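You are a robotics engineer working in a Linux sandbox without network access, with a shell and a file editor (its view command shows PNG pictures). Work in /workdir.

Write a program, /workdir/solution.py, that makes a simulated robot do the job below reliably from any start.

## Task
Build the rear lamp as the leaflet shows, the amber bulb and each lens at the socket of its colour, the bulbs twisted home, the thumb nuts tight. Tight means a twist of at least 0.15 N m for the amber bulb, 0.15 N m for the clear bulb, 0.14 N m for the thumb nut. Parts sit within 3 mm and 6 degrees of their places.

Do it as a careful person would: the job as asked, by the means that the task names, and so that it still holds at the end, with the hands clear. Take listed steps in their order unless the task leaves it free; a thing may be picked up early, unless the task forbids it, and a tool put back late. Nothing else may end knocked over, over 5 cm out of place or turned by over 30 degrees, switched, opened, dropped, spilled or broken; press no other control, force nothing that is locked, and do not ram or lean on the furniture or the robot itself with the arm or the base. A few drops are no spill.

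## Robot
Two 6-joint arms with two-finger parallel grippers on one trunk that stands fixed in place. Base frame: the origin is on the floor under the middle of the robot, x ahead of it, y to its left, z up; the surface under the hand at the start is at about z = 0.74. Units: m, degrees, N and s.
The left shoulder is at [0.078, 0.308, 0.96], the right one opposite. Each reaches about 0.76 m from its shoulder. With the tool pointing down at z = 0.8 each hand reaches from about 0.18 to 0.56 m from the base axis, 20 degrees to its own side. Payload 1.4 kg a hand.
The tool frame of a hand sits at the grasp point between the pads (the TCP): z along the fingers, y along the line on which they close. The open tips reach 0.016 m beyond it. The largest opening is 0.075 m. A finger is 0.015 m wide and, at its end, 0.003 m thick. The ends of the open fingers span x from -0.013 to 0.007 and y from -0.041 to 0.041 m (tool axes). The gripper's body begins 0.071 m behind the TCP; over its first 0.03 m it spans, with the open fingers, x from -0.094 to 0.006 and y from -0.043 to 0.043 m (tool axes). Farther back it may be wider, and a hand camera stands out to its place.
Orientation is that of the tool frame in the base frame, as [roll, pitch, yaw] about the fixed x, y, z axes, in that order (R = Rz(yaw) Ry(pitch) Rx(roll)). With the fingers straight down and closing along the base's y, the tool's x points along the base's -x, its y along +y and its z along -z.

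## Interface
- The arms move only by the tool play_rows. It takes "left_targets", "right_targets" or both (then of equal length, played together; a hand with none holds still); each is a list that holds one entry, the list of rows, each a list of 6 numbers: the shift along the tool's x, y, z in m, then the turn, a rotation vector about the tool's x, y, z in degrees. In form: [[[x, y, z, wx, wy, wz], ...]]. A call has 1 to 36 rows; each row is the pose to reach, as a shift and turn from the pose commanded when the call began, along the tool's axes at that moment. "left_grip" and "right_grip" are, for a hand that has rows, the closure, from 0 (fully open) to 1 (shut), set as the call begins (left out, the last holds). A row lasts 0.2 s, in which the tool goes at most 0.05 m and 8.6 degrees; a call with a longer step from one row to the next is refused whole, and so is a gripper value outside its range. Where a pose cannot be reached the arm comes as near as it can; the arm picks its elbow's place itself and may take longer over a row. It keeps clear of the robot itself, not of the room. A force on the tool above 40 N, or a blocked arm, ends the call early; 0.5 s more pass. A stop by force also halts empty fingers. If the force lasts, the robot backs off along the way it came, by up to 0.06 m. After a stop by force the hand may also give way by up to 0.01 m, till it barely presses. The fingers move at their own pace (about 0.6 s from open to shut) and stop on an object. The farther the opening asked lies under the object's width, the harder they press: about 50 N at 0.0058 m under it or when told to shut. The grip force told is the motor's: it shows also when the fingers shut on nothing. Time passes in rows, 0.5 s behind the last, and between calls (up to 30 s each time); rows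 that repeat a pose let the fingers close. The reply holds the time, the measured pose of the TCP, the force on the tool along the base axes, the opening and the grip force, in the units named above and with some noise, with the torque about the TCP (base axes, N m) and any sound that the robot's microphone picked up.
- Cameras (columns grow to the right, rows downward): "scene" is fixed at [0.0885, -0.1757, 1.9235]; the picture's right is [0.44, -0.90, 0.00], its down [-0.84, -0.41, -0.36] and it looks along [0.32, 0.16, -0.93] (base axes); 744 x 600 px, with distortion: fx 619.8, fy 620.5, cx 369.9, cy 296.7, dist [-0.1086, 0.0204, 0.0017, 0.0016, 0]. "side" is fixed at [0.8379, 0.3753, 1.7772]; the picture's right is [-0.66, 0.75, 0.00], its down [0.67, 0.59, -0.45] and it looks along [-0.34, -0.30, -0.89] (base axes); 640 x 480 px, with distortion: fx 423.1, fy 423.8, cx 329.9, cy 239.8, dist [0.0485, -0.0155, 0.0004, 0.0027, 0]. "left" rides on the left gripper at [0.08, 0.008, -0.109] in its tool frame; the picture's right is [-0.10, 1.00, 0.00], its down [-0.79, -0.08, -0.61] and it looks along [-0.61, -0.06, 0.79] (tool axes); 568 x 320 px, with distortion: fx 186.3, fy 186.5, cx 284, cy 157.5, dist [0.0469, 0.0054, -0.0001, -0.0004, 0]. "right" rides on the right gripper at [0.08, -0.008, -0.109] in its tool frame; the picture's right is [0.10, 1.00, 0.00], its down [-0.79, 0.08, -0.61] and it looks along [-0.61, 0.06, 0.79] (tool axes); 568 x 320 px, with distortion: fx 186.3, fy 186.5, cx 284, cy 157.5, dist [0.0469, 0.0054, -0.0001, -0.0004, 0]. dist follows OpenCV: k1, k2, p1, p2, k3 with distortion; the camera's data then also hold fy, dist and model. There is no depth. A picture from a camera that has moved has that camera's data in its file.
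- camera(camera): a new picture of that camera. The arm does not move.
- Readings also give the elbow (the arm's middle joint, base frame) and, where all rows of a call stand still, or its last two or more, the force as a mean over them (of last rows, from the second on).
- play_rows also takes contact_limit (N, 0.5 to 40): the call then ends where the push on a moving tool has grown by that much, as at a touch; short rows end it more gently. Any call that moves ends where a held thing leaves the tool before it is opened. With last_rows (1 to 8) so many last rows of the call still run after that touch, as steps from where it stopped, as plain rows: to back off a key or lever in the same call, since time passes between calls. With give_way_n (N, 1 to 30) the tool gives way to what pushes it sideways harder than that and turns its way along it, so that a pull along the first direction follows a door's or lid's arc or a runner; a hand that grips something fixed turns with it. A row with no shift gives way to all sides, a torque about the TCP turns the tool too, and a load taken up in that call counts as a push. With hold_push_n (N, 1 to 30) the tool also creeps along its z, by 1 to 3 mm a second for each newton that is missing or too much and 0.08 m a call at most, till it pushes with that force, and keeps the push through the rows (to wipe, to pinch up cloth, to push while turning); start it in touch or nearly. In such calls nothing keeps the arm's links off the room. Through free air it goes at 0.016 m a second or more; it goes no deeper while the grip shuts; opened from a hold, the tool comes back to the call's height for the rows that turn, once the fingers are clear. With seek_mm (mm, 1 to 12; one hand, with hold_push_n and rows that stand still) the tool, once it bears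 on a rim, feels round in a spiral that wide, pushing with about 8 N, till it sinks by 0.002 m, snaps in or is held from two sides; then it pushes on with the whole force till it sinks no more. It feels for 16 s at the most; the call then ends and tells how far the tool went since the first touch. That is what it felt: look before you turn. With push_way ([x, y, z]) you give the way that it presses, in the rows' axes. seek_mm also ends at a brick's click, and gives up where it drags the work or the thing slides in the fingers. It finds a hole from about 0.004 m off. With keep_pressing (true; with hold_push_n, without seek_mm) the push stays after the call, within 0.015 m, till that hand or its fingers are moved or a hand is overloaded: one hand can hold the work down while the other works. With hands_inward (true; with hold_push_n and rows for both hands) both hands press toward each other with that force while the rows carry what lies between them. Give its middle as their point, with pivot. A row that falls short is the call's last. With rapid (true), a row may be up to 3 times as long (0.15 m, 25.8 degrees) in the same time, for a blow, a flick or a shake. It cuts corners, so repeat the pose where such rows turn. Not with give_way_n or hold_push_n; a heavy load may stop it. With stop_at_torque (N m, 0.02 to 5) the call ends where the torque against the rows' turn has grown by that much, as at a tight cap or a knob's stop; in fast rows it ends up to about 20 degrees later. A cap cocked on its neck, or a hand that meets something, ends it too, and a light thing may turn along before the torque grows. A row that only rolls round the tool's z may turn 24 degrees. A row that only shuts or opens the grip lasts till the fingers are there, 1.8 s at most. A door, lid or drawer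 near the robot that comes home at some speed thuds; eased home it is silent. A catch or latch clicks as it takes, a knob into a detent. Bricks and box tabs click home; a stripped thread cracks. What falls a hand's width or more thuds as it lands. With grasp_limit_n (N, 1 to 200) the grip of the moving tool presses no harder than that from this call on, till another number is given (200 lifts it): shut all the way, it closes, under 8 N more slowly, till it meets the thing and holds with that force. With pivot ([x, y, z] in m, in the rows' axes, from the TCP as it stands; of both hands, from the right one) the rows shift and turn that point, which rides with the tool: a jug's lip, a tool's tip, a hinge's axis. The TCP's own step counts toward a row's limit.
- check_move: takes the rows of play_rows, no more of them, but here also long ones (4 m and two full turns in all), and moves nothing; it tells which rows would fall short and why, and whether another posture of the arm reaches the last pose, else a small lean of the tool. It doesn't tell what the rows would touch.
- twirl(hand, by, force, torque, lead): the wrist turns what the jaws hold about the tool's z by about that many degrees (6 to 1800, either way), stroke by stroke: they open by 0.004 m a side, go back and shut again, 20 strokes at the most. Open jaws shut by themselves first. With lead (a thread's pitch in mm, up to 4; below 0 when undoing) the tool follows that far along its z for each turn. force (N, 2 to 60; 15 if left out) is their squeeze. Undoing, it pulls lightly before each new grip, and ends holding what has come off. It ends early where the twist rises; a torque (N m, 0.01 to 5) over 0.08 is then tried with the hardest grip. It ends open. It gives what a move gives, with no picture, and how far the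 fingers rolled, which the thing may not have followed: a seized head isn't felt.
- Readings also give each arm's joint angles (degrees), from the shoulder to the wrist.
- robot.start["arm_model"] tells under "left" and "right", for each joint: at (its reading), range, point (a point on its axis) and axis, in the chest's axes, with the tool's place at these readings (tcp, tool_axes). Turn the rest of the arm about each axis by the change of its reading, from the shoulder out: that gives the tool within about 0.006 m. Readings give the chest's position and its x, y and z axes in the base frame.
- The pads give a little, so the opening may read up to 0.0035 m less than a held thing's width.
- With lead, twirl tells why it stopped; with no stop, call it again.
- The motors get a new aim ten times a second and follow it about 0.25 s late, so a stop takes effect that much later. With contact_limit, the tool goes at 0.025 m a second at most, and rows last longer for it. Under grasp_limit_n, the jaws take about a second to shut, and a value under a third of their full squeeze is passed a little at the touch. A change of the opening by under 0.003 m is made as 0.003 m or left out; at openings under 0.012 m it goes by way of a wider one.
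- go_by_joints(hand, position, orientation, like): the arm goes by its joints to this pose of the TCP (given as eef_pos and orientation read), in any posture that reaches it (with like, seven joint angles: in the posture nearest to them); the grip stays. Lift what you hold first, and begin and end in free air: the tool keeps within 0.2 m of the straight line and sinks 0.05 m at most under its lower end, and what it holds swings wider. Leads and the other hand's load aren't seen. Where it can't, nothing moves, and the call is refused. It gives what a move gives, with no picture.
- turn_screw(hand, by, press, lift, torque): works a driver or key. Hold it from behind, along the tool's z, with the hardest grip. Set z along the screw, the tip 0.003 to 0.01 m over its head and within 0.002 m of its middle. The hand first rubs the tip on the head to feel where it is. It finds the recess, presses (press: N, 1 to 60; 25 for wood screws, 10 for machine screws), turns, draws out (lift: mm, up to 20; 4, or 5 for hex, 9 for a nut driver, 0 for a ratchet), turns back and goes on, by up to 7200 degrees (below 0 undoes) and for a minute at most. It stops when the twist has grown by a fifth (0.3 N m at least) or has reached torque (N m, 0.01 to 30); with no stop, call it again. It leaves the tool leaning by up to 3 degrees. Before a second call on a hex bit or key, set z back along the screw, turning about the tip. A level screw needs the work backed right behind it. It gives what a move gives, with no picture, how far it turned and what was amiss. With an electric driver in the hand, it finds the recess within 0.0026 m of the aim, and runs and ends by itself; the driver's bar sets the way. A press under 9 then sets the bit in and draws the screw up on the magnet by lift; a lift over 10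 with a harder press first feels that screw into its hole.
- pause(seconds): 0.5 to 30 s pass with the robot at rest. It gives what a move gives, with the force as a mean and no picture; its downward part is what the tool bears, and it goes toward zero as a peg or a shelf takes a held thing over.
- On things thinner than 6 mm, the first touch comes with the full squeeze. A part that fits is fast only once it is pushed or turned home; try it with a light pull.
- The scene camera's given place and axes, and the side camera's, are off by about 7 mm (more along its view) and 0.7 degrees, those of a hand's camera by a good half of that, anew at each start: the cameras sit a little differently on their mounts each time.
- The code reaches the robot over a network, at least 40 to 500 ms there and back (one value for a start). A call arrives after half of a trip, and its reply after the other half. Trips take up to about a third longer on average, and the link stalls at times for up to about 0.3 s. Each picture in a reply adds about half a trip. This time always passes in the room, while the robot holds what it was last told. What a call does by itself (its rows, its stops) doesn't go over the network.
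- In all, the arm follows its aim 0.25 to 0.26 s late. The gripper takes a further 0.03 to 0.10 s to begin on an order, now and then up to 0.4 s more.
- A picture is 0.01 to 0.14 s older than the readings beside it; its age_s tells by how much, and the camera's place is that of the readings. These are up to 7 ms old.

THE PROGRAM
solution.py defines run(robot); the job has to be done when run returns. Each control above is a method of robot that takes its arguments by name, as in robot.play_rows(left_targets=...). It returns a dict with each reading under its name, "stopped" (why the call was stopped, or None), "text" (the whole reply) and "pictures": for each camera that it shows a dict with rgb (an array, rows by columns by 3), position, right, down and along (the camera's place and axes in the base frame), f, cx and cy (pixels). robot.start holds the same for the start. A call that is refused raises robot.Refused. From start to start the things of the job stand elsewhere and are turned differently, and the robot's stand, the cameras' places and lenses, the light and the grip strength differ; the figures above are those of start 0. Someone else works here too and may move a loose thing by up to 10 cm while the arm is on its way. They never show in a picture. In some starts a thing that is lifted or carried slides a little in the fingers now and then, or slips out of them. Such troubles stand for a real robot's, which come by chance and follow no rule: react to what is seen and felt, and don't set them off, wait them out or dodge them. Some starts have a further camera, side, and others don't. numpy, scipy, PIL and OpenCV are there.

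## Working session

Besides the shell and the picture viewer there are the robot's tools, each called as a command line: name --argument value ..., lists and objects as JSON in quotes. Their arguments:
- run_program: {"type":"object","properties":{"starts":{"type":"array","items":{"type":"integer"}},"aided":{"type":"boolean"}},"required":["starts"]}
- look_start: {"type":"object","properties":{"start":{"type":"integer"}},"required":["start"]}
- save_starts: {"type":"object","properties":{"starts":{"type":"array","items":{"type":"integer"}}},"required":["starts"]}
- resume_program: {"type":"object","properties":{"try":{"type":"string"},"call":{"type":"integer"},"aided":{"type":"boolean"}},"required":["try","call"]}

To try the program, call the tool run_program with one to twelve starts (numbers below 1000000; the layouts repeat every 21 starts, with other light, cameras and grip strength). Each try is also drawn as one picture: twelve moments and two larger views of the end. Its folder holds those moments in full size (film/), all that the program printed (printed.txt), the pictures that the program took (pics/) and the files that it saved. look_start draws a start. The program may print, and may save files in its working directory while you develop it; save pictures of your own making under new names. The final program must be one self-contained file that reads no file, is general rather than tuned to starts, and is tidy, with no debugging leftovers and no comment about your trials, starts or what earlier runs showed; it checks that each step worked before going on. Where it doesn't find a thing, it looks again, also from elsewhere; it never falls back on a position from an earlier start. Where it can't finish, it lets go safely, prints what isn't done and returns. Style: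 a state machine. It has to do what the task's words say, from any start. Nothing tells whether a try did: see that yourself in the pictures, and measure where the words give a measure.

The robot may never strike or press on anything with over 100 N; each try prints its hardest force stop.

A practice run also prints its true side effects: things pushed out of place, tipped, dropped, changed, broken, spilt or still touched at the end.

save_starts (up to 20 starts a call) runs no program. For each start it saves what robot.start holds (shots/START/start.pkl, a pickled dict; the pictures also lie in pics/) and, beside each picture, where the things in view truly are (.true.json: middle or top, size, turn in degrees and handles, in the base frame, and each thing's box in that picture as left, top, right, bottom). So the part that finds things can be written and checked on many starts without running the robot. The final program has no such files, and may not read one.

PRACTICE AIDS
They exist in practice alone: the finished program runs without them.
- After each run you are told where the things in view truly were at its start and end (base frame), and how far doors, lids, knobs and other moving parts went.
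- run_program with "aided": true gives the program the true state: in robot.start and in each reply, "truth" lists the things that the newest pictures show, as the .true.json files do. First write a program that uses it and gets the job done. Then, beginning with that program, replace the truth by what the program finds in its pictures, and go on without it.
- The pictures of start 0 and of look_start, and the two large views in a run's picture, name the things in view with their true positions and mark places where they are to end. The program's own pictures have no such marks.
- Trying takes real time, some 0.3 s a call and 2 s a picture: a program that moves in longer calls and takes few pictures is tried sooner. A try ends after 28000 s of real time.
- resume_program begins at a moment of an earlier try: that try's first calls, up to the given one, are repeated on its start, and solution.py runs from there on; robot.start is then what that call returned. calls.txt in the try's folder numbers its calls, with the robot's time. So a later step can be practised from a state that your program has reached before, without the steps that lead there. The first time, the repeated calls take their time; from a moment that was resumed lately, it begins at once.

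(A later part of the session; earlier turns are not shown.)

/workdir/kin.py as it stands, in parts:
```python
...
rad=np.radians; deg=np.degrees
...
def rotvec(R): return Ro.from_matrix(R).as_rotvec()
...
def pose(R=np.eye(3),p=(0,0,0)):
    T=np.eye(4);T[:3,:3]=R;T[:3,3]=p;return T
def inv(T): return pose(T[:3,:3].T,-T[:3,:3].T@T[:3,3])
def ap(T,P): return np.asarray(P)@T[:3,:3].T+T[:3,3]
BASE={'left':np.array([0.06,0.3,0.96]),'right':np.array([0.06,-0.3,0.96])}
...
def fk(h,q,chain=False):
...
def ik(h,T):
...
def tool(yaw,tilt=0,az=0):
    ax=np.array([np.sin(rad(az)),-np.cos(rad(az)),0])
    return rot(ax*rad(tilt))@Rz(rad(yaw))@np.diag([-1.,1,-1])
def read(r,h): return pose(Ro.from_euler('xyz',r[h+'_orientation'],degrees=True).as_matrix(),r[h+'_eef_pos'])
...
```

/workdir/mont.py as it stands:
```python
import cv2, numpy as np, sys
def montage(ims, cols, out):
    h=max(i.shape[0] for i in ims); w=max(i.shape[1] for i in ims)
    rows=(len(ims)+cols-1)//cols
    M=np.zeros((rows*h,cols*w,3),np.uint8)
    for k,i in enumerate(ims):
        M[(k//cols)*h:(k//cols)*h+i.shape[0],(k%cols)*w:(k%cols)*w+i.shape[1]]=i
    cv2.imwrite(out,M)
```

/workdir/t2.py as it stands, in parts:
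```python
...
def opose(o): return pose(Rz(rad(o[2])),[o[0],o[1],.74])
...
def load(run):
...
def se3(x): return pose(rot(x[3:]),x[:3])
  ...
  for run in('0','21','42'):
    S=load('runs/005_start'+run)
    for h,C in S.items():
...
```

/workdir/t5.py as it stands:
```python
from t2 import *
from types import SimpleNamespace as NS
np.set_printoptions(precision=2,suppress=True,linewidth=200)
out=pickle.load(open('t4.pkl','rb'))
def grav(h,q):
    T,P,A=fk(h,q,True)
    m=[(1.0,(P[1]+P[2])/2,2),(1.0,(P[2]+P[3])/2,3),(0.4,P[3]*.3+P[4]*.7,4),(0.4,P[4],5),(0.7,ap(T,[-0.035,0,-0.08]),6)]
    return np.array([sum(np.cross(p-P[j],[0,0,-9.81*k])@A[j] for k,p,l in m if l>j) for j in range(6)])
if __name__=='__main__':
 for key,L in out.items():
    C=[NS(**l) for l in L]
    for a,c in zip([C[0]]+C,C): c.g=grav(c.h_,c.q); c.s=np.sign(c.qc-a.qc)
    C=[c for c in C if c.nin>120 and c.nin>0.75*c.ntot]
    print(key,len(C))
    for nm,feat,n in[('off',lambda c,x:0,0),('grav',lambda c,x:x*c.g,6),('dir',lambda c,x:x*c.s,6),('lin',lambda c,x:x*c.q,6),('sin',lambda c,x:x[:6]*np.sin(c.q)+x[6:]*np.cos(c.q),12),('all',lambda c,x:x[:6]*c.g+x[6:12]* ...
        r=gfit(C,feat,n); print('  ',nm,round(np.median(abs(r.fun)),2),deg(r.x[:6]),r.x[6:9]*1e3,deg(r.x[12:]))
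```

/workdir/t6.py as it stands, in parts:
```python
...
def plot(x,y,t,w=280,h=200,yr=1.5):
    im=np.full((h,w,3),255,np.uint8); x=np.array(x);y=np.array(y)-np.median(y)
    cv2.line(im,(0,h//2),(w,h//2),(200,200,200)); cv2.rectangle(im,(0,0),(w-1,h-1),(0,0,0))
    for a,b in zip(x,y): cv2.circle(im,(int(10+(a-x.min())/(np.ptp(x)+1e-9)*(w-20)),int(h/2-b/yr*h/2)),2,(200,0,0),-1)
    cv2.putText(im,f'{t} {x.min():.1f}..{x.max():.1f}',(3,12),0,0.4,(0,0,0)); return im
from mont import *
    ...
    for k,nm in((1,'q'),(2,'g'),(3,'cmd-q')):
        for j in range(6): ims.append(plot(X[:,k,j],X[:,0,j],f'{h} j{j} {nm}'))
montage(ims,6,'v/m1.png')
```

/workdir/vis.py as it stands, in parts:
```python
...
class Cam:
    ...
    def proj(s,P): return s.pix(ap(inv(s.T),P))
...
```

View /workdir/v/m1.png

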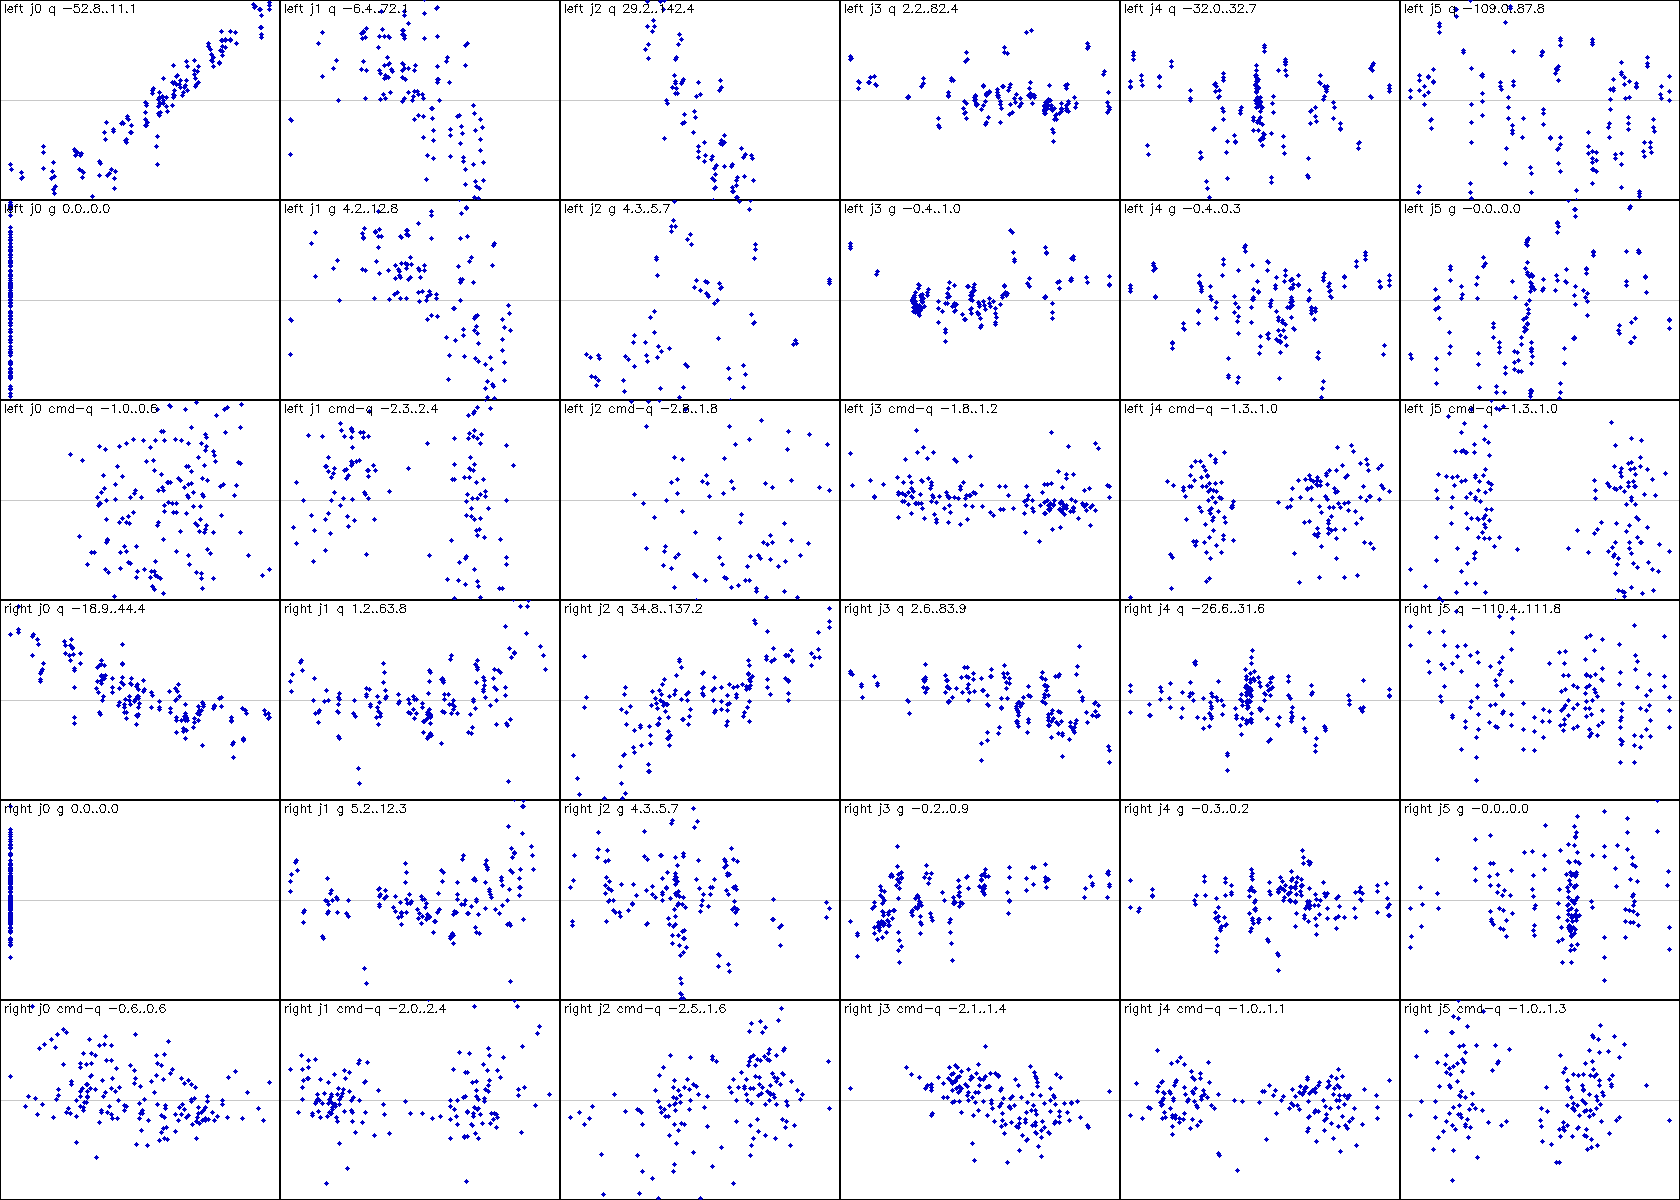

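```bash
cd /workdir; cat > t7.py <<'E'
from t5 import *
def gfit2(C,feat,n,base):
    def mod(c,x):
        B=pose(p=BASE[c.h_]); b=x[12:18]*base
        return B@se3(b)@inv(B)@fk(c.h_,c.q+x[:6]+feat(c,x[18:]))
    def f(x):
        out=[]
        for c in C:
            T=mod(c,x)@c.M@se3(x[6:12]); E=inv(T)@c.T
            out.append(np.linalg.cholesky(np.linalg.inv(c.cov+np.diag([.0003]*3+[.001]*3)**2)).T@np.r_[E[:3,3],rotvec(E[:3,:3])])
        return np.r_[np.concatenate(out),x[6:9]/.004,x[9:12]/.007,x[:6]/.1,x[12:18]/.05,x[18:]/1]
    r=least_squares(f,np.zeros(18+n),loss='cauchy',f_scale=2,x_scale=0.01); x=r.x
    E=[inv(mod(c,x))@c.T@inv(c.M@se3(x[6:12])) for c in C]
    return r,1.48*np.median(np.abs([np.r_[e[:3,3]*1e3,deg(rotvec(e[:3,:3]))] for e in E]),0)
if __name__=='__main__':
 for h in BASE:
    for run in('0','21'):
        C=[NS(**l) for l in out[run,h]]
        for a,c in zip([C[0]]+C,C): c.g=grav(c.h_,c.q); c.s=np.sign(c.qc-a.qc)
        C=[c for c in C if c.nin>120 and c.nin>0.75*c.ntot]
        for nm,feat,n,b in[('shift',lambda c,x:0,0,[1,1,1,0,0,0]),('base6',lambda c,x:0,0,[1,1,1,1,1,0]),('grav',lambda c,x:x*c.g,6,[1,1,1,0,0,0]),('g+dir',lambda c,x:x[:6]*c.g+x[6:]*c.s,12,[1,1,1,0,0,0]),('g+sg',lambda c,x:x[:6]*c.g+x[6:]*np.tanh(c.g/0.05),12,[1,1,1,0,0,0]),('g+lin',lambda c,x:x[:6]*c.g+x[6:]*c.q,12,[1,1,1,0,0,0])]:
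            r,e=gfit2(C,feat,n,np.array(b)); x=r.x
            print(h,run,nm,round(np.median(abs(r.fun)),2),e,'|',deg(x[:6]),x[6:9]*1e3,x[12:15]*1e3,deg(x[15:17]),deg(x[18:]))
E
python3 t7.py
```

```text
left 0 shift 1.65 [1.61 1.59 1.02 0.2  0.19 0.24] | [ 0.98 -0.33 -0.27 -5.18  2.28  0.52] [-2.5   0.04 -5.66] [-24.52  -0.13  -5.69] [0. 0.] []
left 0 base6 1.61 [1.41 1.47 0.71 0.17 0.2  0.21] | [ 0.91  0.74 -0.6  -5.19  2.55  0.36] [-2.47 -0.74 -5.29] [-25.56   1.14  -4.32] [ 0.11 -0.8 ] []
left 0 grav 1.53 [1.11 1.47 0.92 0.24 0.18 0.18] | [ 0.99 -1.26 -0.9  -5.49  2.28  0.55] [-2.44 -1.81 -3.6 ] [-22.81  -0.42  -3.36] [-0.  0.] [-0.    0.04  0.29  0.08  0.52  3.79]
left 0 g+dir 1.07 [0.89 1.1  0.89 0.2  0.13 0.12] | [ 0.96 -0.72 -1.33 -5.5   2.29  0.48] [-2.32 -1.95 -2.86] [-24.66   0.36  -1.98] [-0.  0.] [ 0.    0.02  0.31  0.13  0.54  2.25 -0.12 -0.07 -0.06 -0.02 -0.02 -0.09]
left 0 g+sg 1.46 [1.19 1.36 0.91 0.25 0.2  0.19] | [ 1.02 -0.01 -0.01 -5.45  2.29  0.58] [-2.55 -1.68 -3.8 ] [-23.07  -0.54  -3.61] [-0. -0.] [ -0.     0.04   0.28  -0.07  -0.18 -10.41   0.    -1.16  -0.92   0.1    0.13   0.78]
left 0 g+lin 1.21 [0.93 0.75 0.55 0.19 0.14 0.16] | [ 0.77 -0.18  0.6  -4.84  2.27  0.44] [-2.44 -0.99 -4.5 ] [-25.02   0.71  -3.64] [-0.  0.] [-0.    0.01  0.09 -0.07  1.23 -3.1  -0.48 -0.57 -0.72 -0.68  0.38 -0.11]
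left 21 shift 1.84 [1.9  1.62 1.08 0.2  0.24 0.23] | [ 1.05 -0.3  -0.43 -5.1   2.26  0.75] [-0.91  4.4  -3.65] [-24.27  -0.88  -6.57] [0. 0.] []
left 21 base6 1.62 [1.34 1.4  0.68 0.21 0.19 0.18] | [ 0.9   0.9  -0.74 -5.09  2.52  0.51] [-0.73  3.58 -3.07] [-25.22   0.78  -5.35] [ 0.11 -0.98] []
left 21 grav 1.68 [1.42 1.54 0.86 0.26 0.19 0.18] | [ 1.01 -1.39 -0.8  -5.32  2.24  0.72] [-0.91  2.75 -1.66] [-22.29  -0.86  -4.95] [-0. -0.] [-0.    0.05  0.24  0.12  0.33  3.18]
left 21 g+dir 1.31 [1.   1.34 0.98 0.22 0.15 0.14] | [ 0.96 -1.04 -1.12 -5.26  2.25  0.62] [-0.67  2.49 -1.  ] [-23.87  -0.03  -4.03] [ 0. -0.] [-0.    0.04  0.23  0.16  0.4   1.48 -0.13 -0.07 -0.07 -0.01 -0.   -0.08]
left 21 g+sg 1.54 [1.62 1.62 0.98 0.22 0.18 0.18] | [ 1.03 -0.01 -0.01 -5.22  2.23  0.74] [-0.92  2.87 -1.82] [-22.65  -0.99  -5.49] [-0.  0.] [ -0.     0.05   0.21   0.04  -0.36 -24.66   0.    -1.3   -0.82   0.05   0.15   1.5 ]
left 21 g+lin 1.33 [1.19 0.73 0.76 0.19 0.18 0.23] | [ 0.82  0.24  0.65 -4.68  2.24  0.64] [-0.76  3.47 -2.67] [-24.8   -0.    -5.42] [-0.  0.] [ 0.   -0.06  0.05 -0.01  0.69 -2.77 -0.51 -0.08 -0.8  -0.64  0.24 -0.1 ]
right 0 shift 1.36 [1.26 0.89 0.96 0.18 0.27 0.24] | [-0.5  -0.11  0.65  1.79 -0.73  2.98] [ 0.98 -0.02 -7.19] [11.13 -1.92 -3.4 ] [0. 0.] []
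right 0 base6 1.34 [1.29 0.92 0.81 0.2  0.25 0.24] | [-0.52  0.23  0.44  2.01 -0.86  2.96] [ 0.86  0.43 -7.27] [10.64 -1.78 -5.06] [-0.05 -0.43] []
right 0 grav 1.29 [1.17 0.97 0.85 0.18 0.23 0.23] | [-0.54 -1.04  0.94  2.16 -0.74  2.97] [ 0.91 -1.1  -5.83] [11.65 -1.49 -4.66] [-0.  0.] [-0.    0.06 -0.08  0.58  0.14  4.1 ]
right 0 g+dir 0.89 [0.76 0.72 0.69 0.2  0.19 0.16] | [-0.56 -0.99  1.11  2.41 -0.75  2.95] [ 0.92 -0.58 -6.41] [10.78 -1.67 -5.99] [-0. -0.] [ 0.    0.07 -0.21  0.53 -0.38  2.51 -0.12 -0.1  -0.02 -0.04 -0.1  -0.07]
right 0 g+sg 1.26 [1.13 0.97 0.9  0.23 0.22 0.22] | [-0.55 -0.01  0.01  2.15 -0.75  2.94] [ 0.95 -1.23 -5.86] [11.72 -1.53 -4.51] [ 0. -0.] [ -0.     0.06  -0.08   0.41  -0.51 -37.8    0.    -1.01   0.91   0.09   0.1    2.22]
right 0 g+lin 1.28 [1.29 0.86 0.94 0.19 0.17 0.21] | [-0.58 -1.73  1.41  3.08 -0.73  2.96] [ 0.97 -0.66 -6.11] [12.08 -1.03 -7.39] [-0.  0.] [-0.    0.14 -0.12  0.18 -0.29  2.07  0.07 -0.57 -0.22 -0.57 -0.22 -0.07]
right 21 shift 1.46 [1.12 0.83 0.91 0.24 0.3  0.23] | [-0.53 -0.02  0.52  1.76 -0.8   3.15] [-3.22  4.   -3.13] [10.66 -1.44 -3.54] [0. 0.] []
right 21 base6 1.42 [1.04 0.8  0.86 0.16 0.31 0.22] | [-0.53  0.53  0.29  1.98 -0.92  3.15] [-3.27  4.75 -3.46] [10.06 -1.43 -5.69] [ 0.01 -0.64] []
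right 21 grav 1.24 [1.31 0.99 0.91 0.21 0.27 0.22] | [-0.52 -0.82  0.72  2.08 -0.8   3.17] [-3.27  3.22 -2.27] [11.24 -1.36 -5.11] [-0. -0.] [ 0.    0.05 -0.06  0.47  0.11  2.77]
right 21 g+dir 0.93 [0.81 0.74 0.68 0.2  0.22 0.17] | [-0.52 -0.9   1.13  2.36 -0.78  3.2 ] [-3.12  3.84 -2.86] [10.65 -1.64 -6.88] [-0. -0.] [ 0.    0.06 -0.22  0.39 -0.56  2.65 -0.13 -0.09 -0.02 -0.05 -0.1  -0.08]
right 21 g+sg 1.24 [1.26 1.02 0.9  0.23 0.25 0.23] | [-0.52 -0.01  0.01  2.09 -0.81  3.15] [-3.19  3.2  -2.33] [11.17 -1.4  -5.16] [0. 0.] [  0.     0.05  -0.06   0.32  -0.26 -48.4    0.    -0.79   0.68   0.08   0.05   2.76]
right 21 g+lin 1.25 [1.2  0.95 0.86 0.23 0.25 0.2 ] | [-0.59 -1.87  1.76  2.69 -0.79  3.15] [-3.22  3.64 -2.49] [12.06 -0.77 -7.56] [ 0. -0.] [-0.    0.17 -0.18  0.28 -0.16  1.26  0.15 -0.82 -0.19 -0.37 -0.08 -0.06]
```

```bash
cd /workdir; cat > t8.py <<'E'
from t2 import *
from mont import *
out=pickle.load(open('t4.pkl','rb')); C=[]
for run in('0','21','42'):
    for h,Cs in load('runs/005_start'+run).items():
        for c,l in zip(Cs,out[run,h]):
            c.T=l['T']
            if l['nin']>150 and l['nin']>.8*l['ntot']: C.append(c)
def side(c,p,w=0.045,z0=-0.01,z1=0.06,res=0.00025):
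    # view resampled on the upright plane through p that faces the camera
    d=np.r_[p[:2]-c.T[:2,3],0]; d/=np.linalg.norm(d); e=np.cross(d,[0,0,1])
    X,Z=np.meshgrid(np.arange(-w,w,res),np.arange(z1,z0,-res))
    uv=c.proj(np.r_[p[:2],.74]+X[...,None]*e+Z[...,None]*np.array([0,0,1])).astype(np.float32)
    im=cv2.remap(np.ascontiguousarray(c.rgb[...,::-1]),uv[...,0],uv[...,1],cv2.INTER_CUBIC)
    im=(255*(im/255.)**0.7).astype(np.uint8)
    for z in np.arange(0,z1,.01): cv2.line(im,(0,int((z1-z)/res)),(12,int((z1-z)/res)),(0,255,0)); cv2.line(im,(int(w/res)-2,int((z1-z)/res)),(int(w/res)+2,int((z1-z)/res)),(0,255,0))
    for x in np.arange(-.04,.041,.01): cv2.line(im,(int((x+w)/res),im.shape[0]-10),(int((x+w)/res),im.shape[0]),(0,255,0))
    el=deg(np.arctan2(c.T[2,3]-.76,np.linalg.norm(p[:2]-c.T[:2,3]))); cv2.putText(im,f'{el:.0f}',(20,15),0,.5,(0,0,255))
    return im
if __name__=='__main__':
  H=opose([.4634,-.1103,172.8]); ims=[]
  for P in([[.479,.098],[.584,.096],[.579,-.001]],[[.444,-.245],[.442,-.479]],[[.427,-.356]],[[.36,-.216],[.349,-.401]],ap(H,[[.138,0,0],[-.138,0,0]])[:,:2]):
    L=[]
    for p in np.array(P):
        for c in C:
            q=np.r_[p,.76]; u=c.proj(q); v=c.T[:3,3]-q
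            if ap(inv(c.T),q)[2]>0 and 40<u[0]<528 and 35<u[1]<285 and c.mask[int(u[1])-25:int(u[1])+25,int(u[0])-25:int(u[0])+25].sum()==0:
                sc=np.linalg.norm(c.proj(q+[0,0,.001])-u); L.append((sc*np.hypot(*v[:2])/np.linalg.norm(v),c,p))
    L.sort(key=lambda l:-l[0]); ims+=[side(c,p) for _,c,p in L[:12:3]]
  montage(ims,4,'v/m1.png')
E
python3 t8.py
```

```text
(no output)
```

View /workdir/v/m1.png

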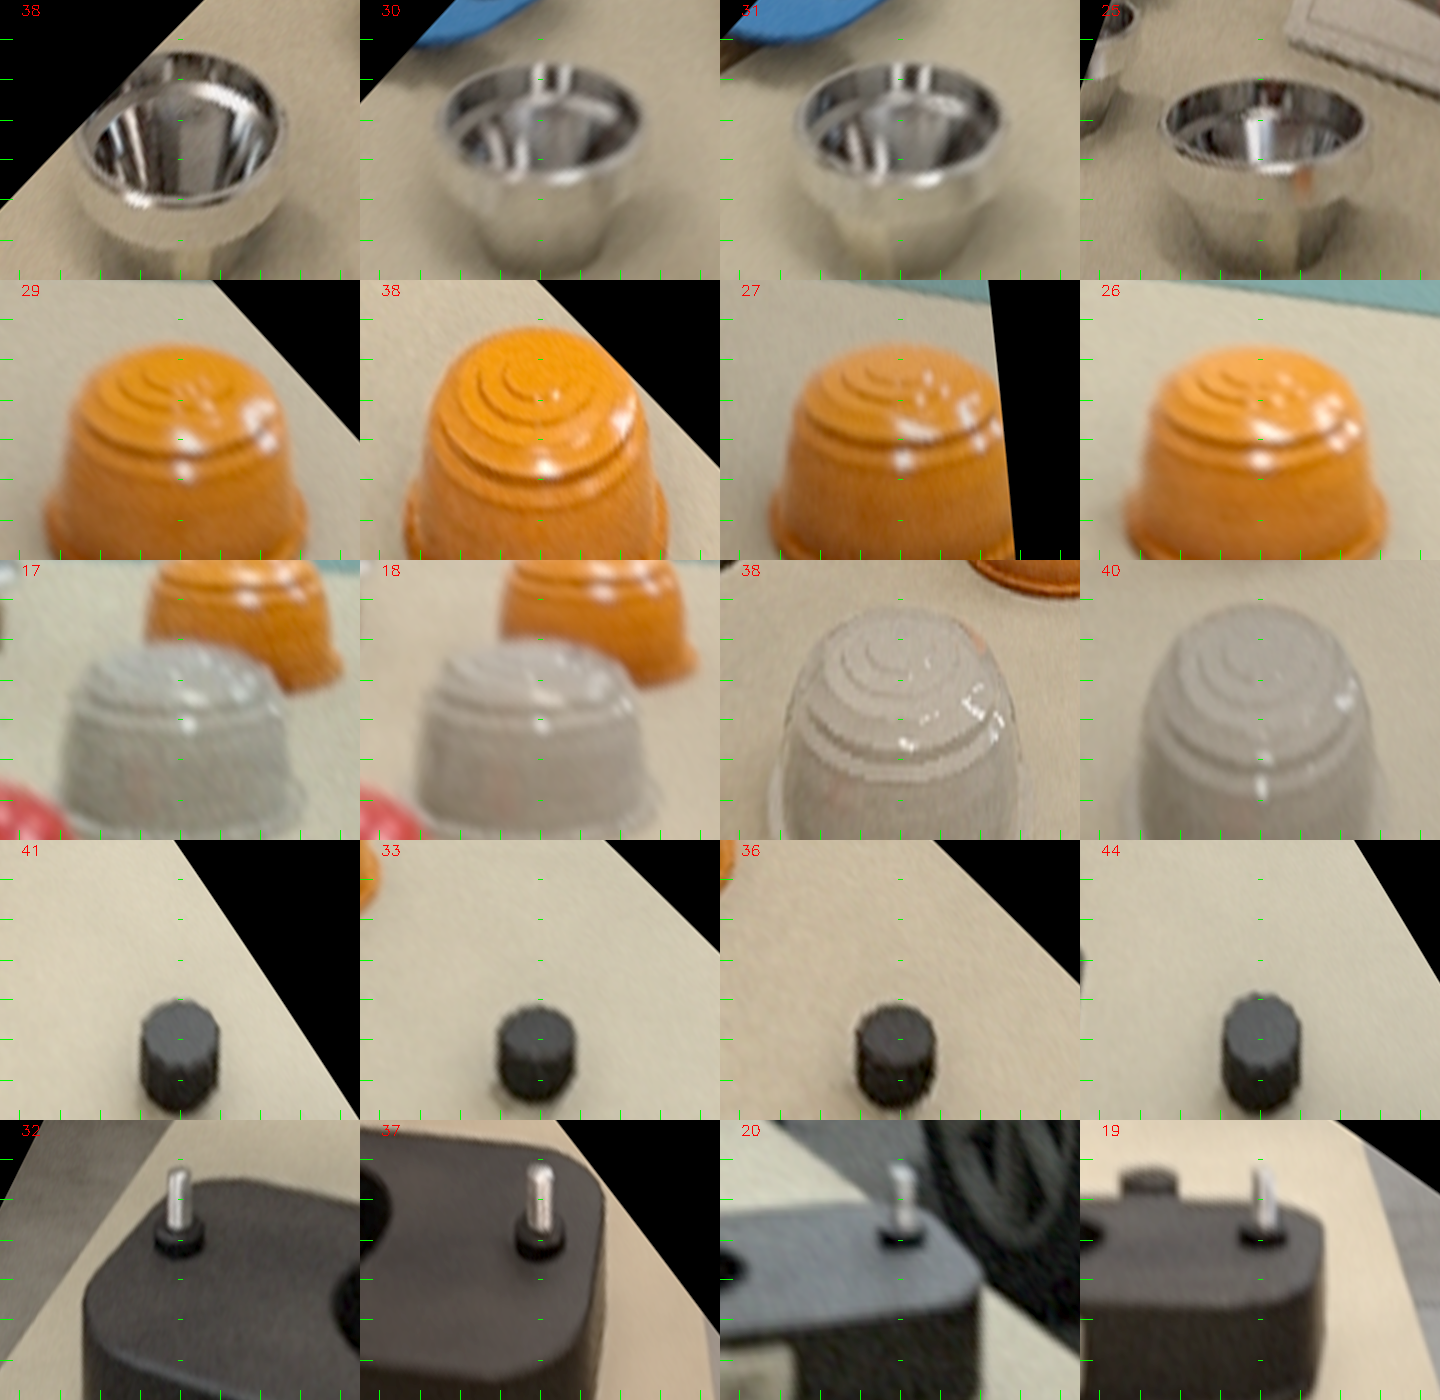

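```bash
cd /workdir; cat > t9.py <<'E'
from t5 import *
from mont import *
def plot(x,y,s,t,w=280,h=200,yr=3):
    im=np.full((h,w,3),255,np.uint8); x=np.array(x)
    for k in range(-2,3): cv2.line(im,(0,int(h/2-k/yr*h/2)),(w,int(h/2-k/yr*h/2)),(200,200,200))
    cv2.rectangle(im,(0,0),(w-1,h-1),(0,0,0))
    for a,b,c in zip(x,y,s): cv2.circle(im,(int(10+(a-x.min())/(np.ptp(x)+1e-9)*(w-20)),int(h/2-b/yr*h/2)),2,(200,0,0) if c>0 else (0,0,200),-1)
    cv2.putText(im,f'{t} {x.min():.1f}..{x.max():.1f}',(3,12),0,0.4,(0,0,0)); return im
ims=[]
for h in BASE:
    X=[]
    for run in('0','21','42'):
        C=[NS(**l) for l in out[run,h]]
        for a,c in zip(C,C[1:]): X.append((deg(c.qc-c.q),deg(c.q),grav(h,c.q),deg(c.qc-a.qc)))
    X=np.array(X)
    for k,nm in((2,'g'),(3,'move')):
        for j in range(6): ims.append(plot(X[:,k if j else max(k,3)-2*(k==2),j],X[:,0,j],X[:,3,j],f'{h} j{j} {nm}'))
montage(ims,6,'v/m1.png')
E
python3 t9.py
```

```text
(no output)
```

View /workdir/v/m1.png

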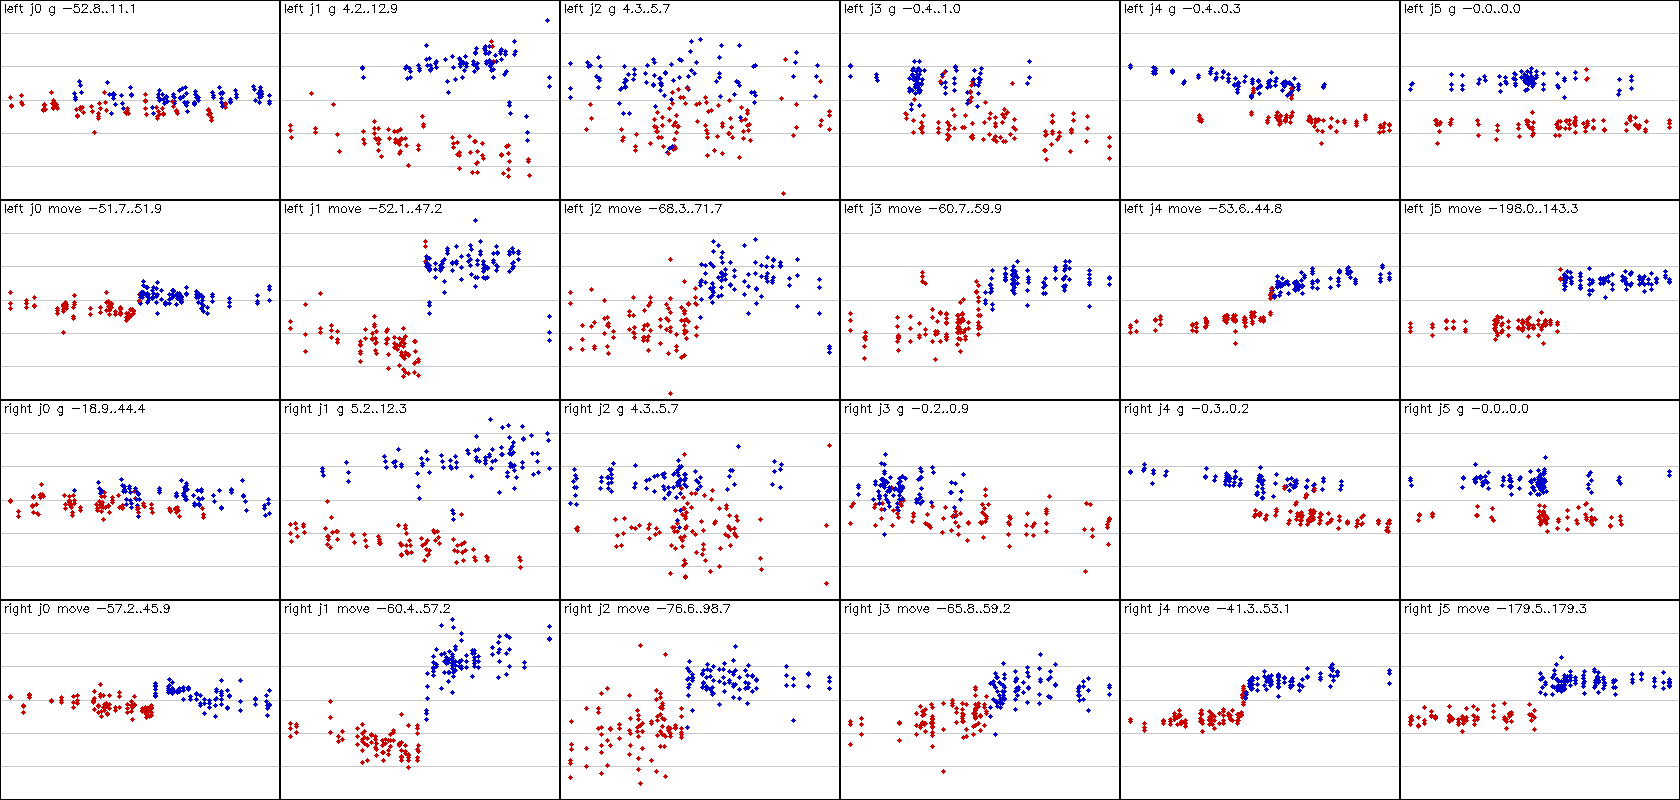

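```bash
cd /workdir; cat > solution.py <<'E'
import sys; sys.path.insert(0,'/workdir')
from kin import *
import pickle,time
def run(robot):
    log=[]
    def go(h,T):
        return robot.go_by_joints(hand=h,position=list(T[:3,3]),orientation=list(Ro.from_matrix(T[:3,:3]).as_euler('xyz',degrees=True)))
    def shot(c,tag):
        r=robot.pause(seconds=0.5); log.append((tag,r,robot.camera(camera=c)['pictures'][c]))
    def grip(h,g): return robot.play_rows(**{h+'_targets':[[[0]*6]],h+'_grip':g})
    go('left',pose(tool(0),[0.33,0.25,0.9]))
    go('left',pose(tool(0),[0.33,0.25,0.80])); 
    go('left',pose(tool(0,15),[0.40,0.25,0.80])); shot('left','bulb')
    go('left',pose(tool(0,25),[0.40,0.30,0.80])); shot('left','bulb')
    go('left',pose(tool(80,20,80),[0.32,0.37,0.80])); shot('left','bulb')
    go('left',pose(tool(0),[0.33,0.25,0.9]))
    go('right',pose(tool(0),[0.40,-0.25,0.95]))
    go('right',pose(tool(0),[0.40,-0.05,0.93]))
    go('left',pose(tool(-90,40,-90),[0.40,0.16,0.95])); shot('left','xz'); shot('side','s'); shot('scene','s')
    grip('right',1); shot('left','xz1'); grip('right',0)
    go('right',pose(tool(90),[0.40,-0.08,0.93])); shot('left','yz'); shot('side','s'); shot('scene','s')
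    grip('right',1); shot('left','yz1'); grip('right',0)
    go('left',pose(tool(0),[0.33,0.35,0.95]))
    go('right',pose(tool(0,20),[0.40,-0.56,0.80]))
    for g in(0,.25,.5,.75,1):
        grip('right',g); shot('right',f'g{g}')
    pickle.dump(log,open('log.pkl','wb'))
E
```

```text
(no output)
```

run_program --starts '[0]'

```text
start 0: the program ran to its end; ended at 45 s after 53 calls; force stops 0; side effects: none; picture: runs/006_start0/film.png
truly, at the start (base frame, m): lamp housing middle [0.462, -0.117, 0.764], turned 173.0 degrees; reflector bowl middle [0.479, 0.098, 0.756], turned -64.0 degrees; amber lens middle [0.442, -0.479, 0.759], turned 168.0 degrees; reflector bowl middle [0.584, 0.096, 0.756], turned 13.0 degrees; red lens middle [0.444, -0.245, 0.759], turned 2.0 degrees; reflector bowl middle [0.579, -0.001, 0.756], turned -159.0 degrees; clear lens middle [0.427, -0.356, 0.759], turned -78.0 degrees; blue seal middle [0.65, 0.306, 0.758], turned -89.0 degrees; chrome bezel middle [0.584, -0.371, 0.76], turned -100.0 degrees; amber bulb middle [0.326, 0.207, 0.751], turned 19.0 degrees; clear bulb middle [0.314, 0.299, 0.751], turned 114.0 degrees; clear bulb middle [0.319, 0.421, 0.751], turned 124.0 degrees; thumb nut middle [0.36, -0.216, 0.747], turned -160.0 degrees; thumb nut middle [0.349, -0.401, 0.747], turned 122.0 degrees; bulb block middle [0.383, 0.276, 0.748], turned -90.0 degrees; reflector block middle [0.478, 0.306, 0.747], turned -90.0 degrees
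truly, at the end (base frame, m): lamp housing middle [0.462, -0.117, 0.764], turned 173.0 degrees; reflector bowl middle [0.479, 0.098, 0.756], turned -64.0 degrees; amber lens middle [0.442, -0.479, 0.759], turned 168.0 degrees; reflector bowl middle [0.584, 0.096, 0.756], turned 13.0 degrees; red lens middle [0.444, -0.245, 0.759], turned 2.0 degrees; reflector bowl middle [0.579, -0.001, 0.756], turned -159.0 degrees; clear lens middle [0.427, -0.356, 0.759], turned -78.0 degrees; blue seal middle [0.65, 0.306, 0.758], turned -89.0 degrees; chrome bezel middle [0.584, -0.371, 0.76], turned -100.0 degrees; amber bulb middle [0.326, 0.207, 0.751], turned 19.0 degrees; clear bulb middle [0.314, 0.299, 0.751], turned 114.0 degrees; clear bulb middle [0.319, 0.421, 0.751], turned 124.0 degrees; thumb nut middle [0.36, -0.216, 0.747], turned -160.0 degrees; thumb nut middle [0.349, -0.401, 0.747], turned 122.0 degrees; bulb block middle [0.383, 0.276, 0.748], turned -90.0 degrees; reflector block middle [0.478, 0.306, 0.747], turned -90.0 degrees
```

```bash
cd /workdir; python3 -c "
from vis import *; from mont import *; import pickle,glob
L=pickle.load(open(sorted(glob.glob('runs/*start0'))[-1]+'/log.pkl','rb'))
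g=lambda p,k=1.6:cv2.resize((255*(p['rgb'][...,::-1]/255.)**0.6).astype(np.uint8),None,fx=k,fy=k,interpolation=cv2.INTER_CUBIC)
montage([g(p) for t,r,p in L if t in('bulb','xz','xz1','yz')],2,'v/m1.png')
print([(t,r['right_grip_width']) for t,r,p in L if t[0]=='g'])
"
```

```text
[('g0', 0.0749), ('g0.25', 0.0561), ('g0.5', 0.038), ('g0.75', 0.0191), ('g1', 0.0)]
```

View /workdir/v/m1.png

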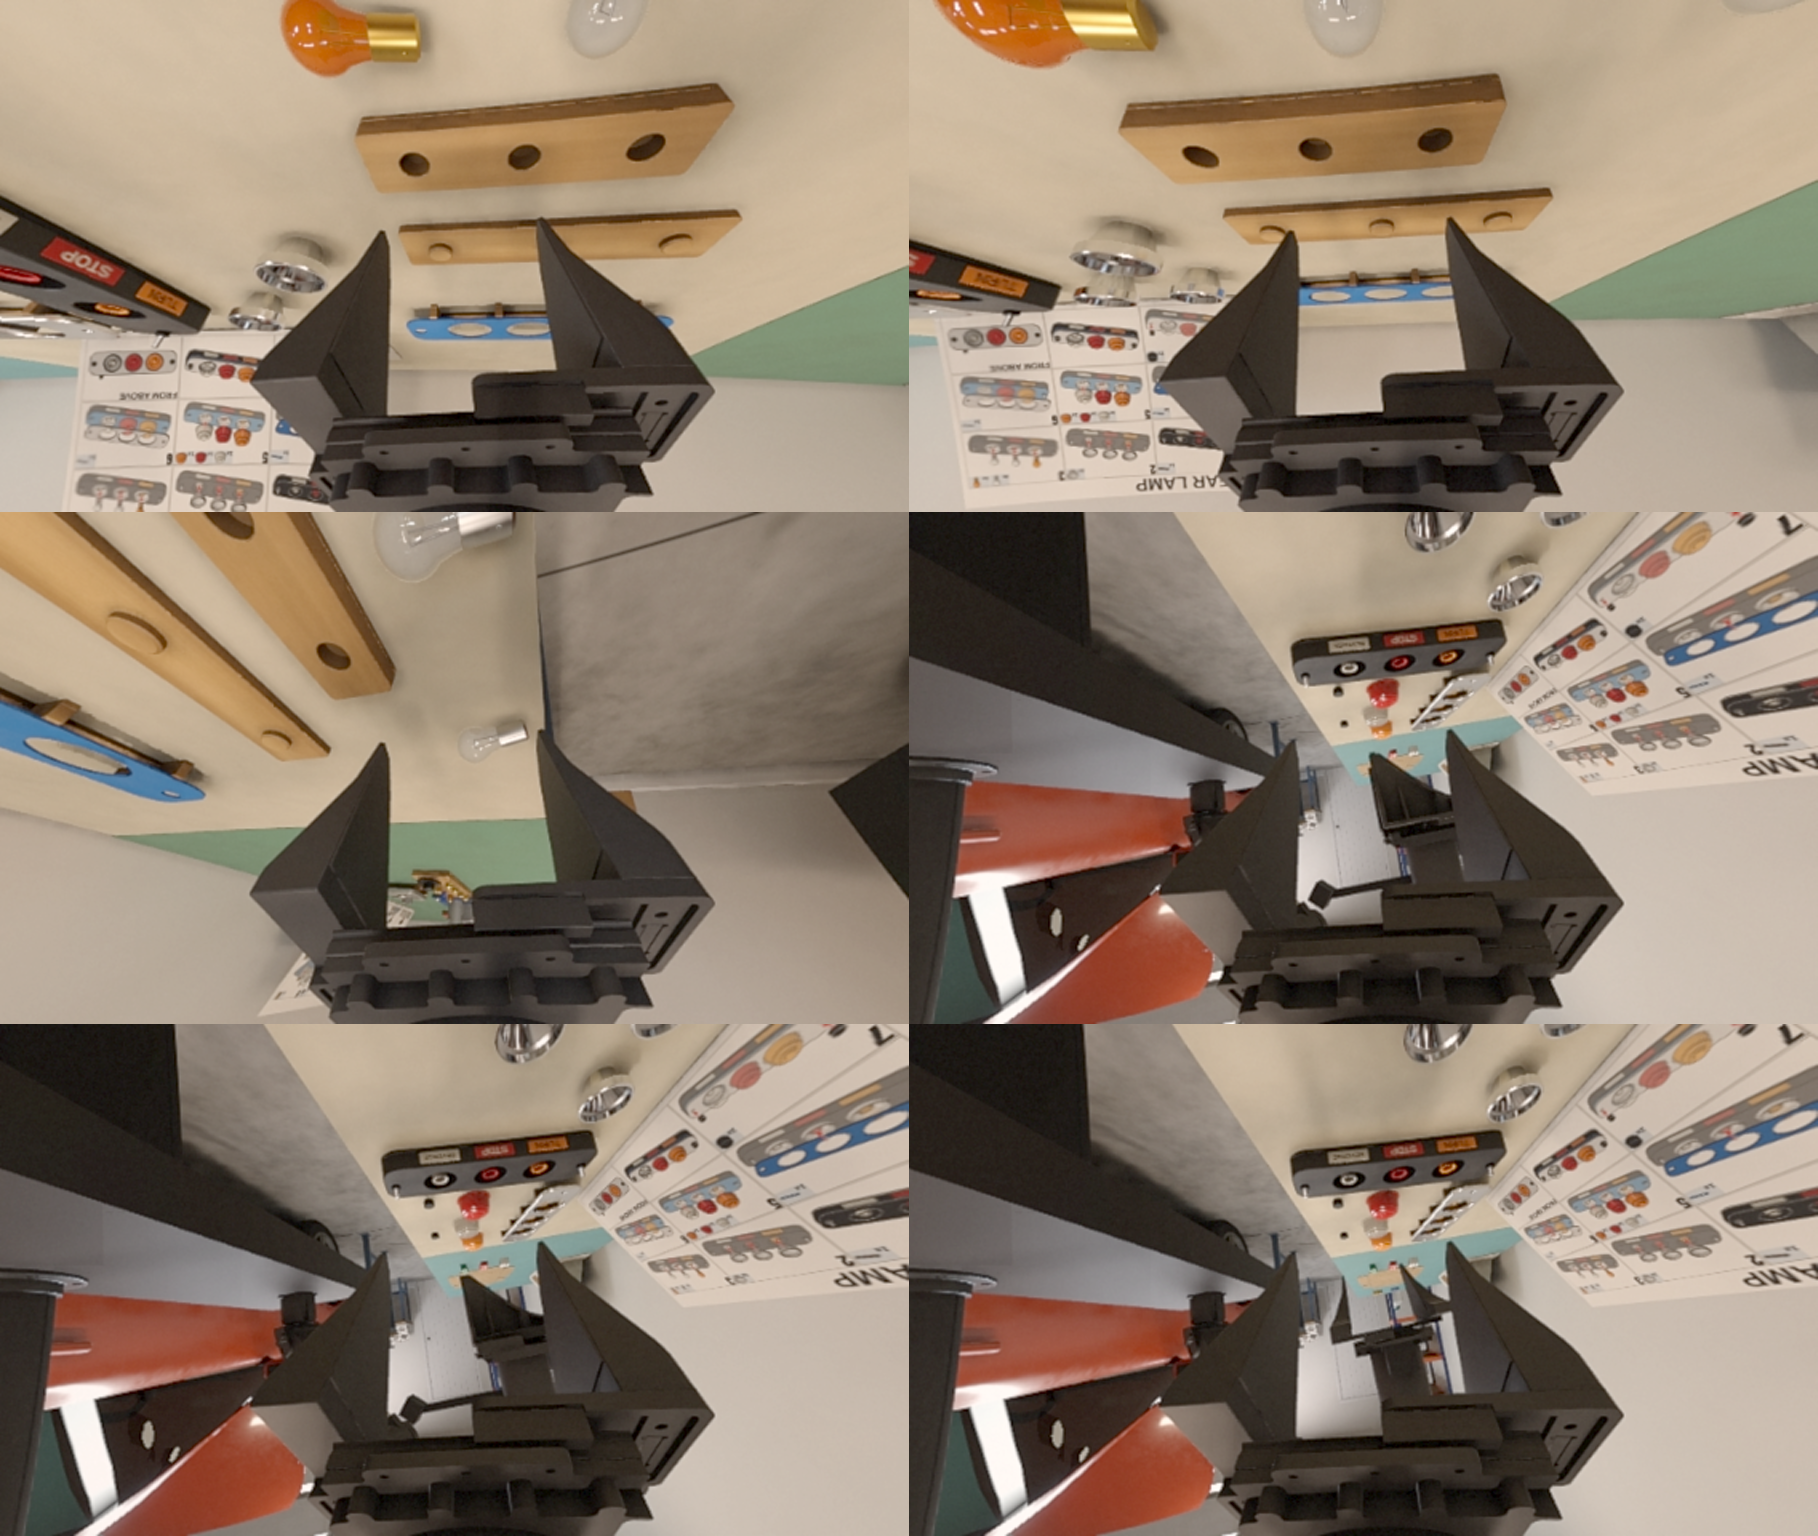

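```bash
cd /workdir; cat > solution.py <<'E'
import sys; sys.path.insert(0,'/workdir')
from kin import *
import pickle,time
def run(robot):
    log=[]
    def go(h,T):
        return robot.go_by_joints(hand=h,position=list(T[:3,3]),orientation=list(Ro.from_matrix(T[:3,:3]).as_euler('xyz',degrees=True)))
    def shot(c,tag):
        r=robot.pause(seconds=0.5); log.append((tag,r,robot.camera(camera=c)['pictures'][c]))
    def grip(h,g): return robot.play_rows(**{h+'_targets':[[[0]*6]],h+'_grip':g})
    go('right',pose(tool(0),[0.40,-0.25,0.95]))
    go('right',pose(tool(0),[0.38,-0.07,0.89])); grip('right',1)
    go('left',pose(tool(-90,55,-90),[0.40,0.10,0.95]))
    go('left',pose(tool(-90,55,-90),[0.40,0.02,0.93])); shot('left','xz')
    go('left',pose(tool(-90,55,-90),[0.40,0.10,0.95]))
    go('right',pose(tool(90),[0.40,-0.12,0.89])); grip('right',0.7)
    go('left',pose(tool(-90,55,-90),[0.40,0.02,0.93])); shot('left','yz')
    pickle.dump(log,open('log.pkl','wb'))
E
```

```text
(no output)
```

run_program --starts '[0]'

```text
start 0: the program ran to its end; ended at 12 s after 13 calls; force stops 0; side effects: none; picture: runs/007_start0/film.png
truly, at the start (base frame, m): lamp housing middle [0.462, -0.117, 0.764], turned 173.0 degrees; reflector bowl middle [0.479, 0.098, 0.756], turned -64.0 degrees; amber lens middle [0.442, -0.479, 0.759], turned 168.0 degrees; reflector bowl middle [0.584, 0.096, 0.756], turned 13.0 degrees; red lens middle [0.444, -0.245, 0.759], turned 2.0 degrees; reflector bowl middle [0.579, -0.001, 0.756], turned -159.0 degrees; clear lens middle [0.427, -0.356, 0.759], turned -78.0 degrees; blue seal middle [0.65, 0.306, 0.758], turned -89.0 degrees; chrome bezel middle [0.584, -0.371, 0.76], turned -100.0 degrees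; amber bulb middle [0.326, 0.207, 0.751], turned 19.0 degrees; clear bulb middle [0.314, 0.299, 0.751], turned 114.0 degrees; clear bulb middle [0.319, 0.421, 0.751], turned 124.0 degrees; thumb nut middle [0.36, -0.216, 0.747], turned -160.0 degrees; thumb nut middle [0.349, -0.401, 0.747], turned 122.0 degrees; bulb block middle [0.383, 0.276, 0.748], turned -90.0 degrees; reflector block middle [0.478, 0.306, 0.747], turned -90.0 degrees
truly, at the end (base frame, m): lamp housing middle [0.462, -0.117, 0.764], turned 173.0 degrees; reflector bowl middle [0.479, 0.098, 0.756], turned -64.0 degrees; amber lens middle [0.442, -0.479, 0.759], turned 168.0 degrees; reflector bowl middle [0.584, 0.096, 0.756], turned 13.0 degrees; red lens middle [0.444, -0.245, 0.759], turned 2.0 degrees; reflector bowl middle [0.579, -0.001, 0.756], turned -159.0 degrees; clear lens middle [0.427, -0.356, 0.759], turned -78.0 degrees; blue seal middle [0.65, 0.306, 0.758], turned -89.0 degrees; chrome bezel middle [0.584, -0.371, 0.76], turned -100.0 degrees; amber bulb middle [0.326, 0.207, 0.751], turned 19.0 degrees; clear bulb middle [0.314, 0.299, 0.751], turned 114.0 degrees; clear bulb middle [0.319, 0.421, 0.751], turned 124.0 degrees; thumb nut middle [0.36, -0.216, 0.747], turned -160.0 degrees; thumb nut middle [0.349, -0.401, 0.747], turned 122.0 degrees; bezel rest middle [0.584, -0.371, 0.748], turned -100.0 degrees; bulb block middle [0.383, 0.276, 0.748], turned -90.0 degrees
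```

```bash
cd /workdir; cat > t10.py <<'E'
from vis import *; from mont import *; import pickle,glob
L=pickle.load(open(sorted(glob.glob('runs/*start0'))[-1]+'/log.pkl','rb'))
off={'left':(rad([1,-.3,-.3,-5.2,2.28,.5]),np.array([-24.5,0,-5.7])/1e3),'right':(rad([-.5,-.1,.65,1.8,-.73,3]),np.array([11,-1.9,-3.4])/1e3)}
ims=[]
for t,r,p in L:
    c=Cam(p); T={h:pose(p=off[h][1])@fk(h,ik(h,read(r,h))+off[h][0]) for h in BASE}
    c.T=T['left']@inv(read(r,'left'))@c.T0@pose(p=[-.0025,0,-.005])
    res=.0003; A,Z=np.meshgrid(np.arange(-.12,.12,res),np.arange(-.15,.03,res))
    P=np.stack([A,0*A+.0,Z] if t=='xz' else [0*A,A,Z],-1)
    uv=c.proj(ap(T['right'],P)).astype(np.float32)
    im=cv2.remap(np.ascontiguousarray(c.rgb[...,::-1]),uv[...,0],uv[...,1],cv2.INTER_CUBIC); im=(255*(im/255.)**0.5).astype(np.uint8)
    for a in np.arange(-.12,.12,.02):
        for z in np.arange(-.14,.03,.02): cv2.circle(im,(int((a+.12)/res),int((z+.15)/res)),4 if abs(a)+abs(z)<1e-6 else 1,(0,255,0),-1)
    ims.append(im); print(ap(inv(T['right']),c.T[:3,3]),r['right_grip_width'])
montage(ims,2,'v/m1.png')
E
python3 t10.py
```

```text
[-0.00840067  0.2279195  -0.04825733] 0.0
[-0.28063103  0.02376161 -0.06033522] 0.0221
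```

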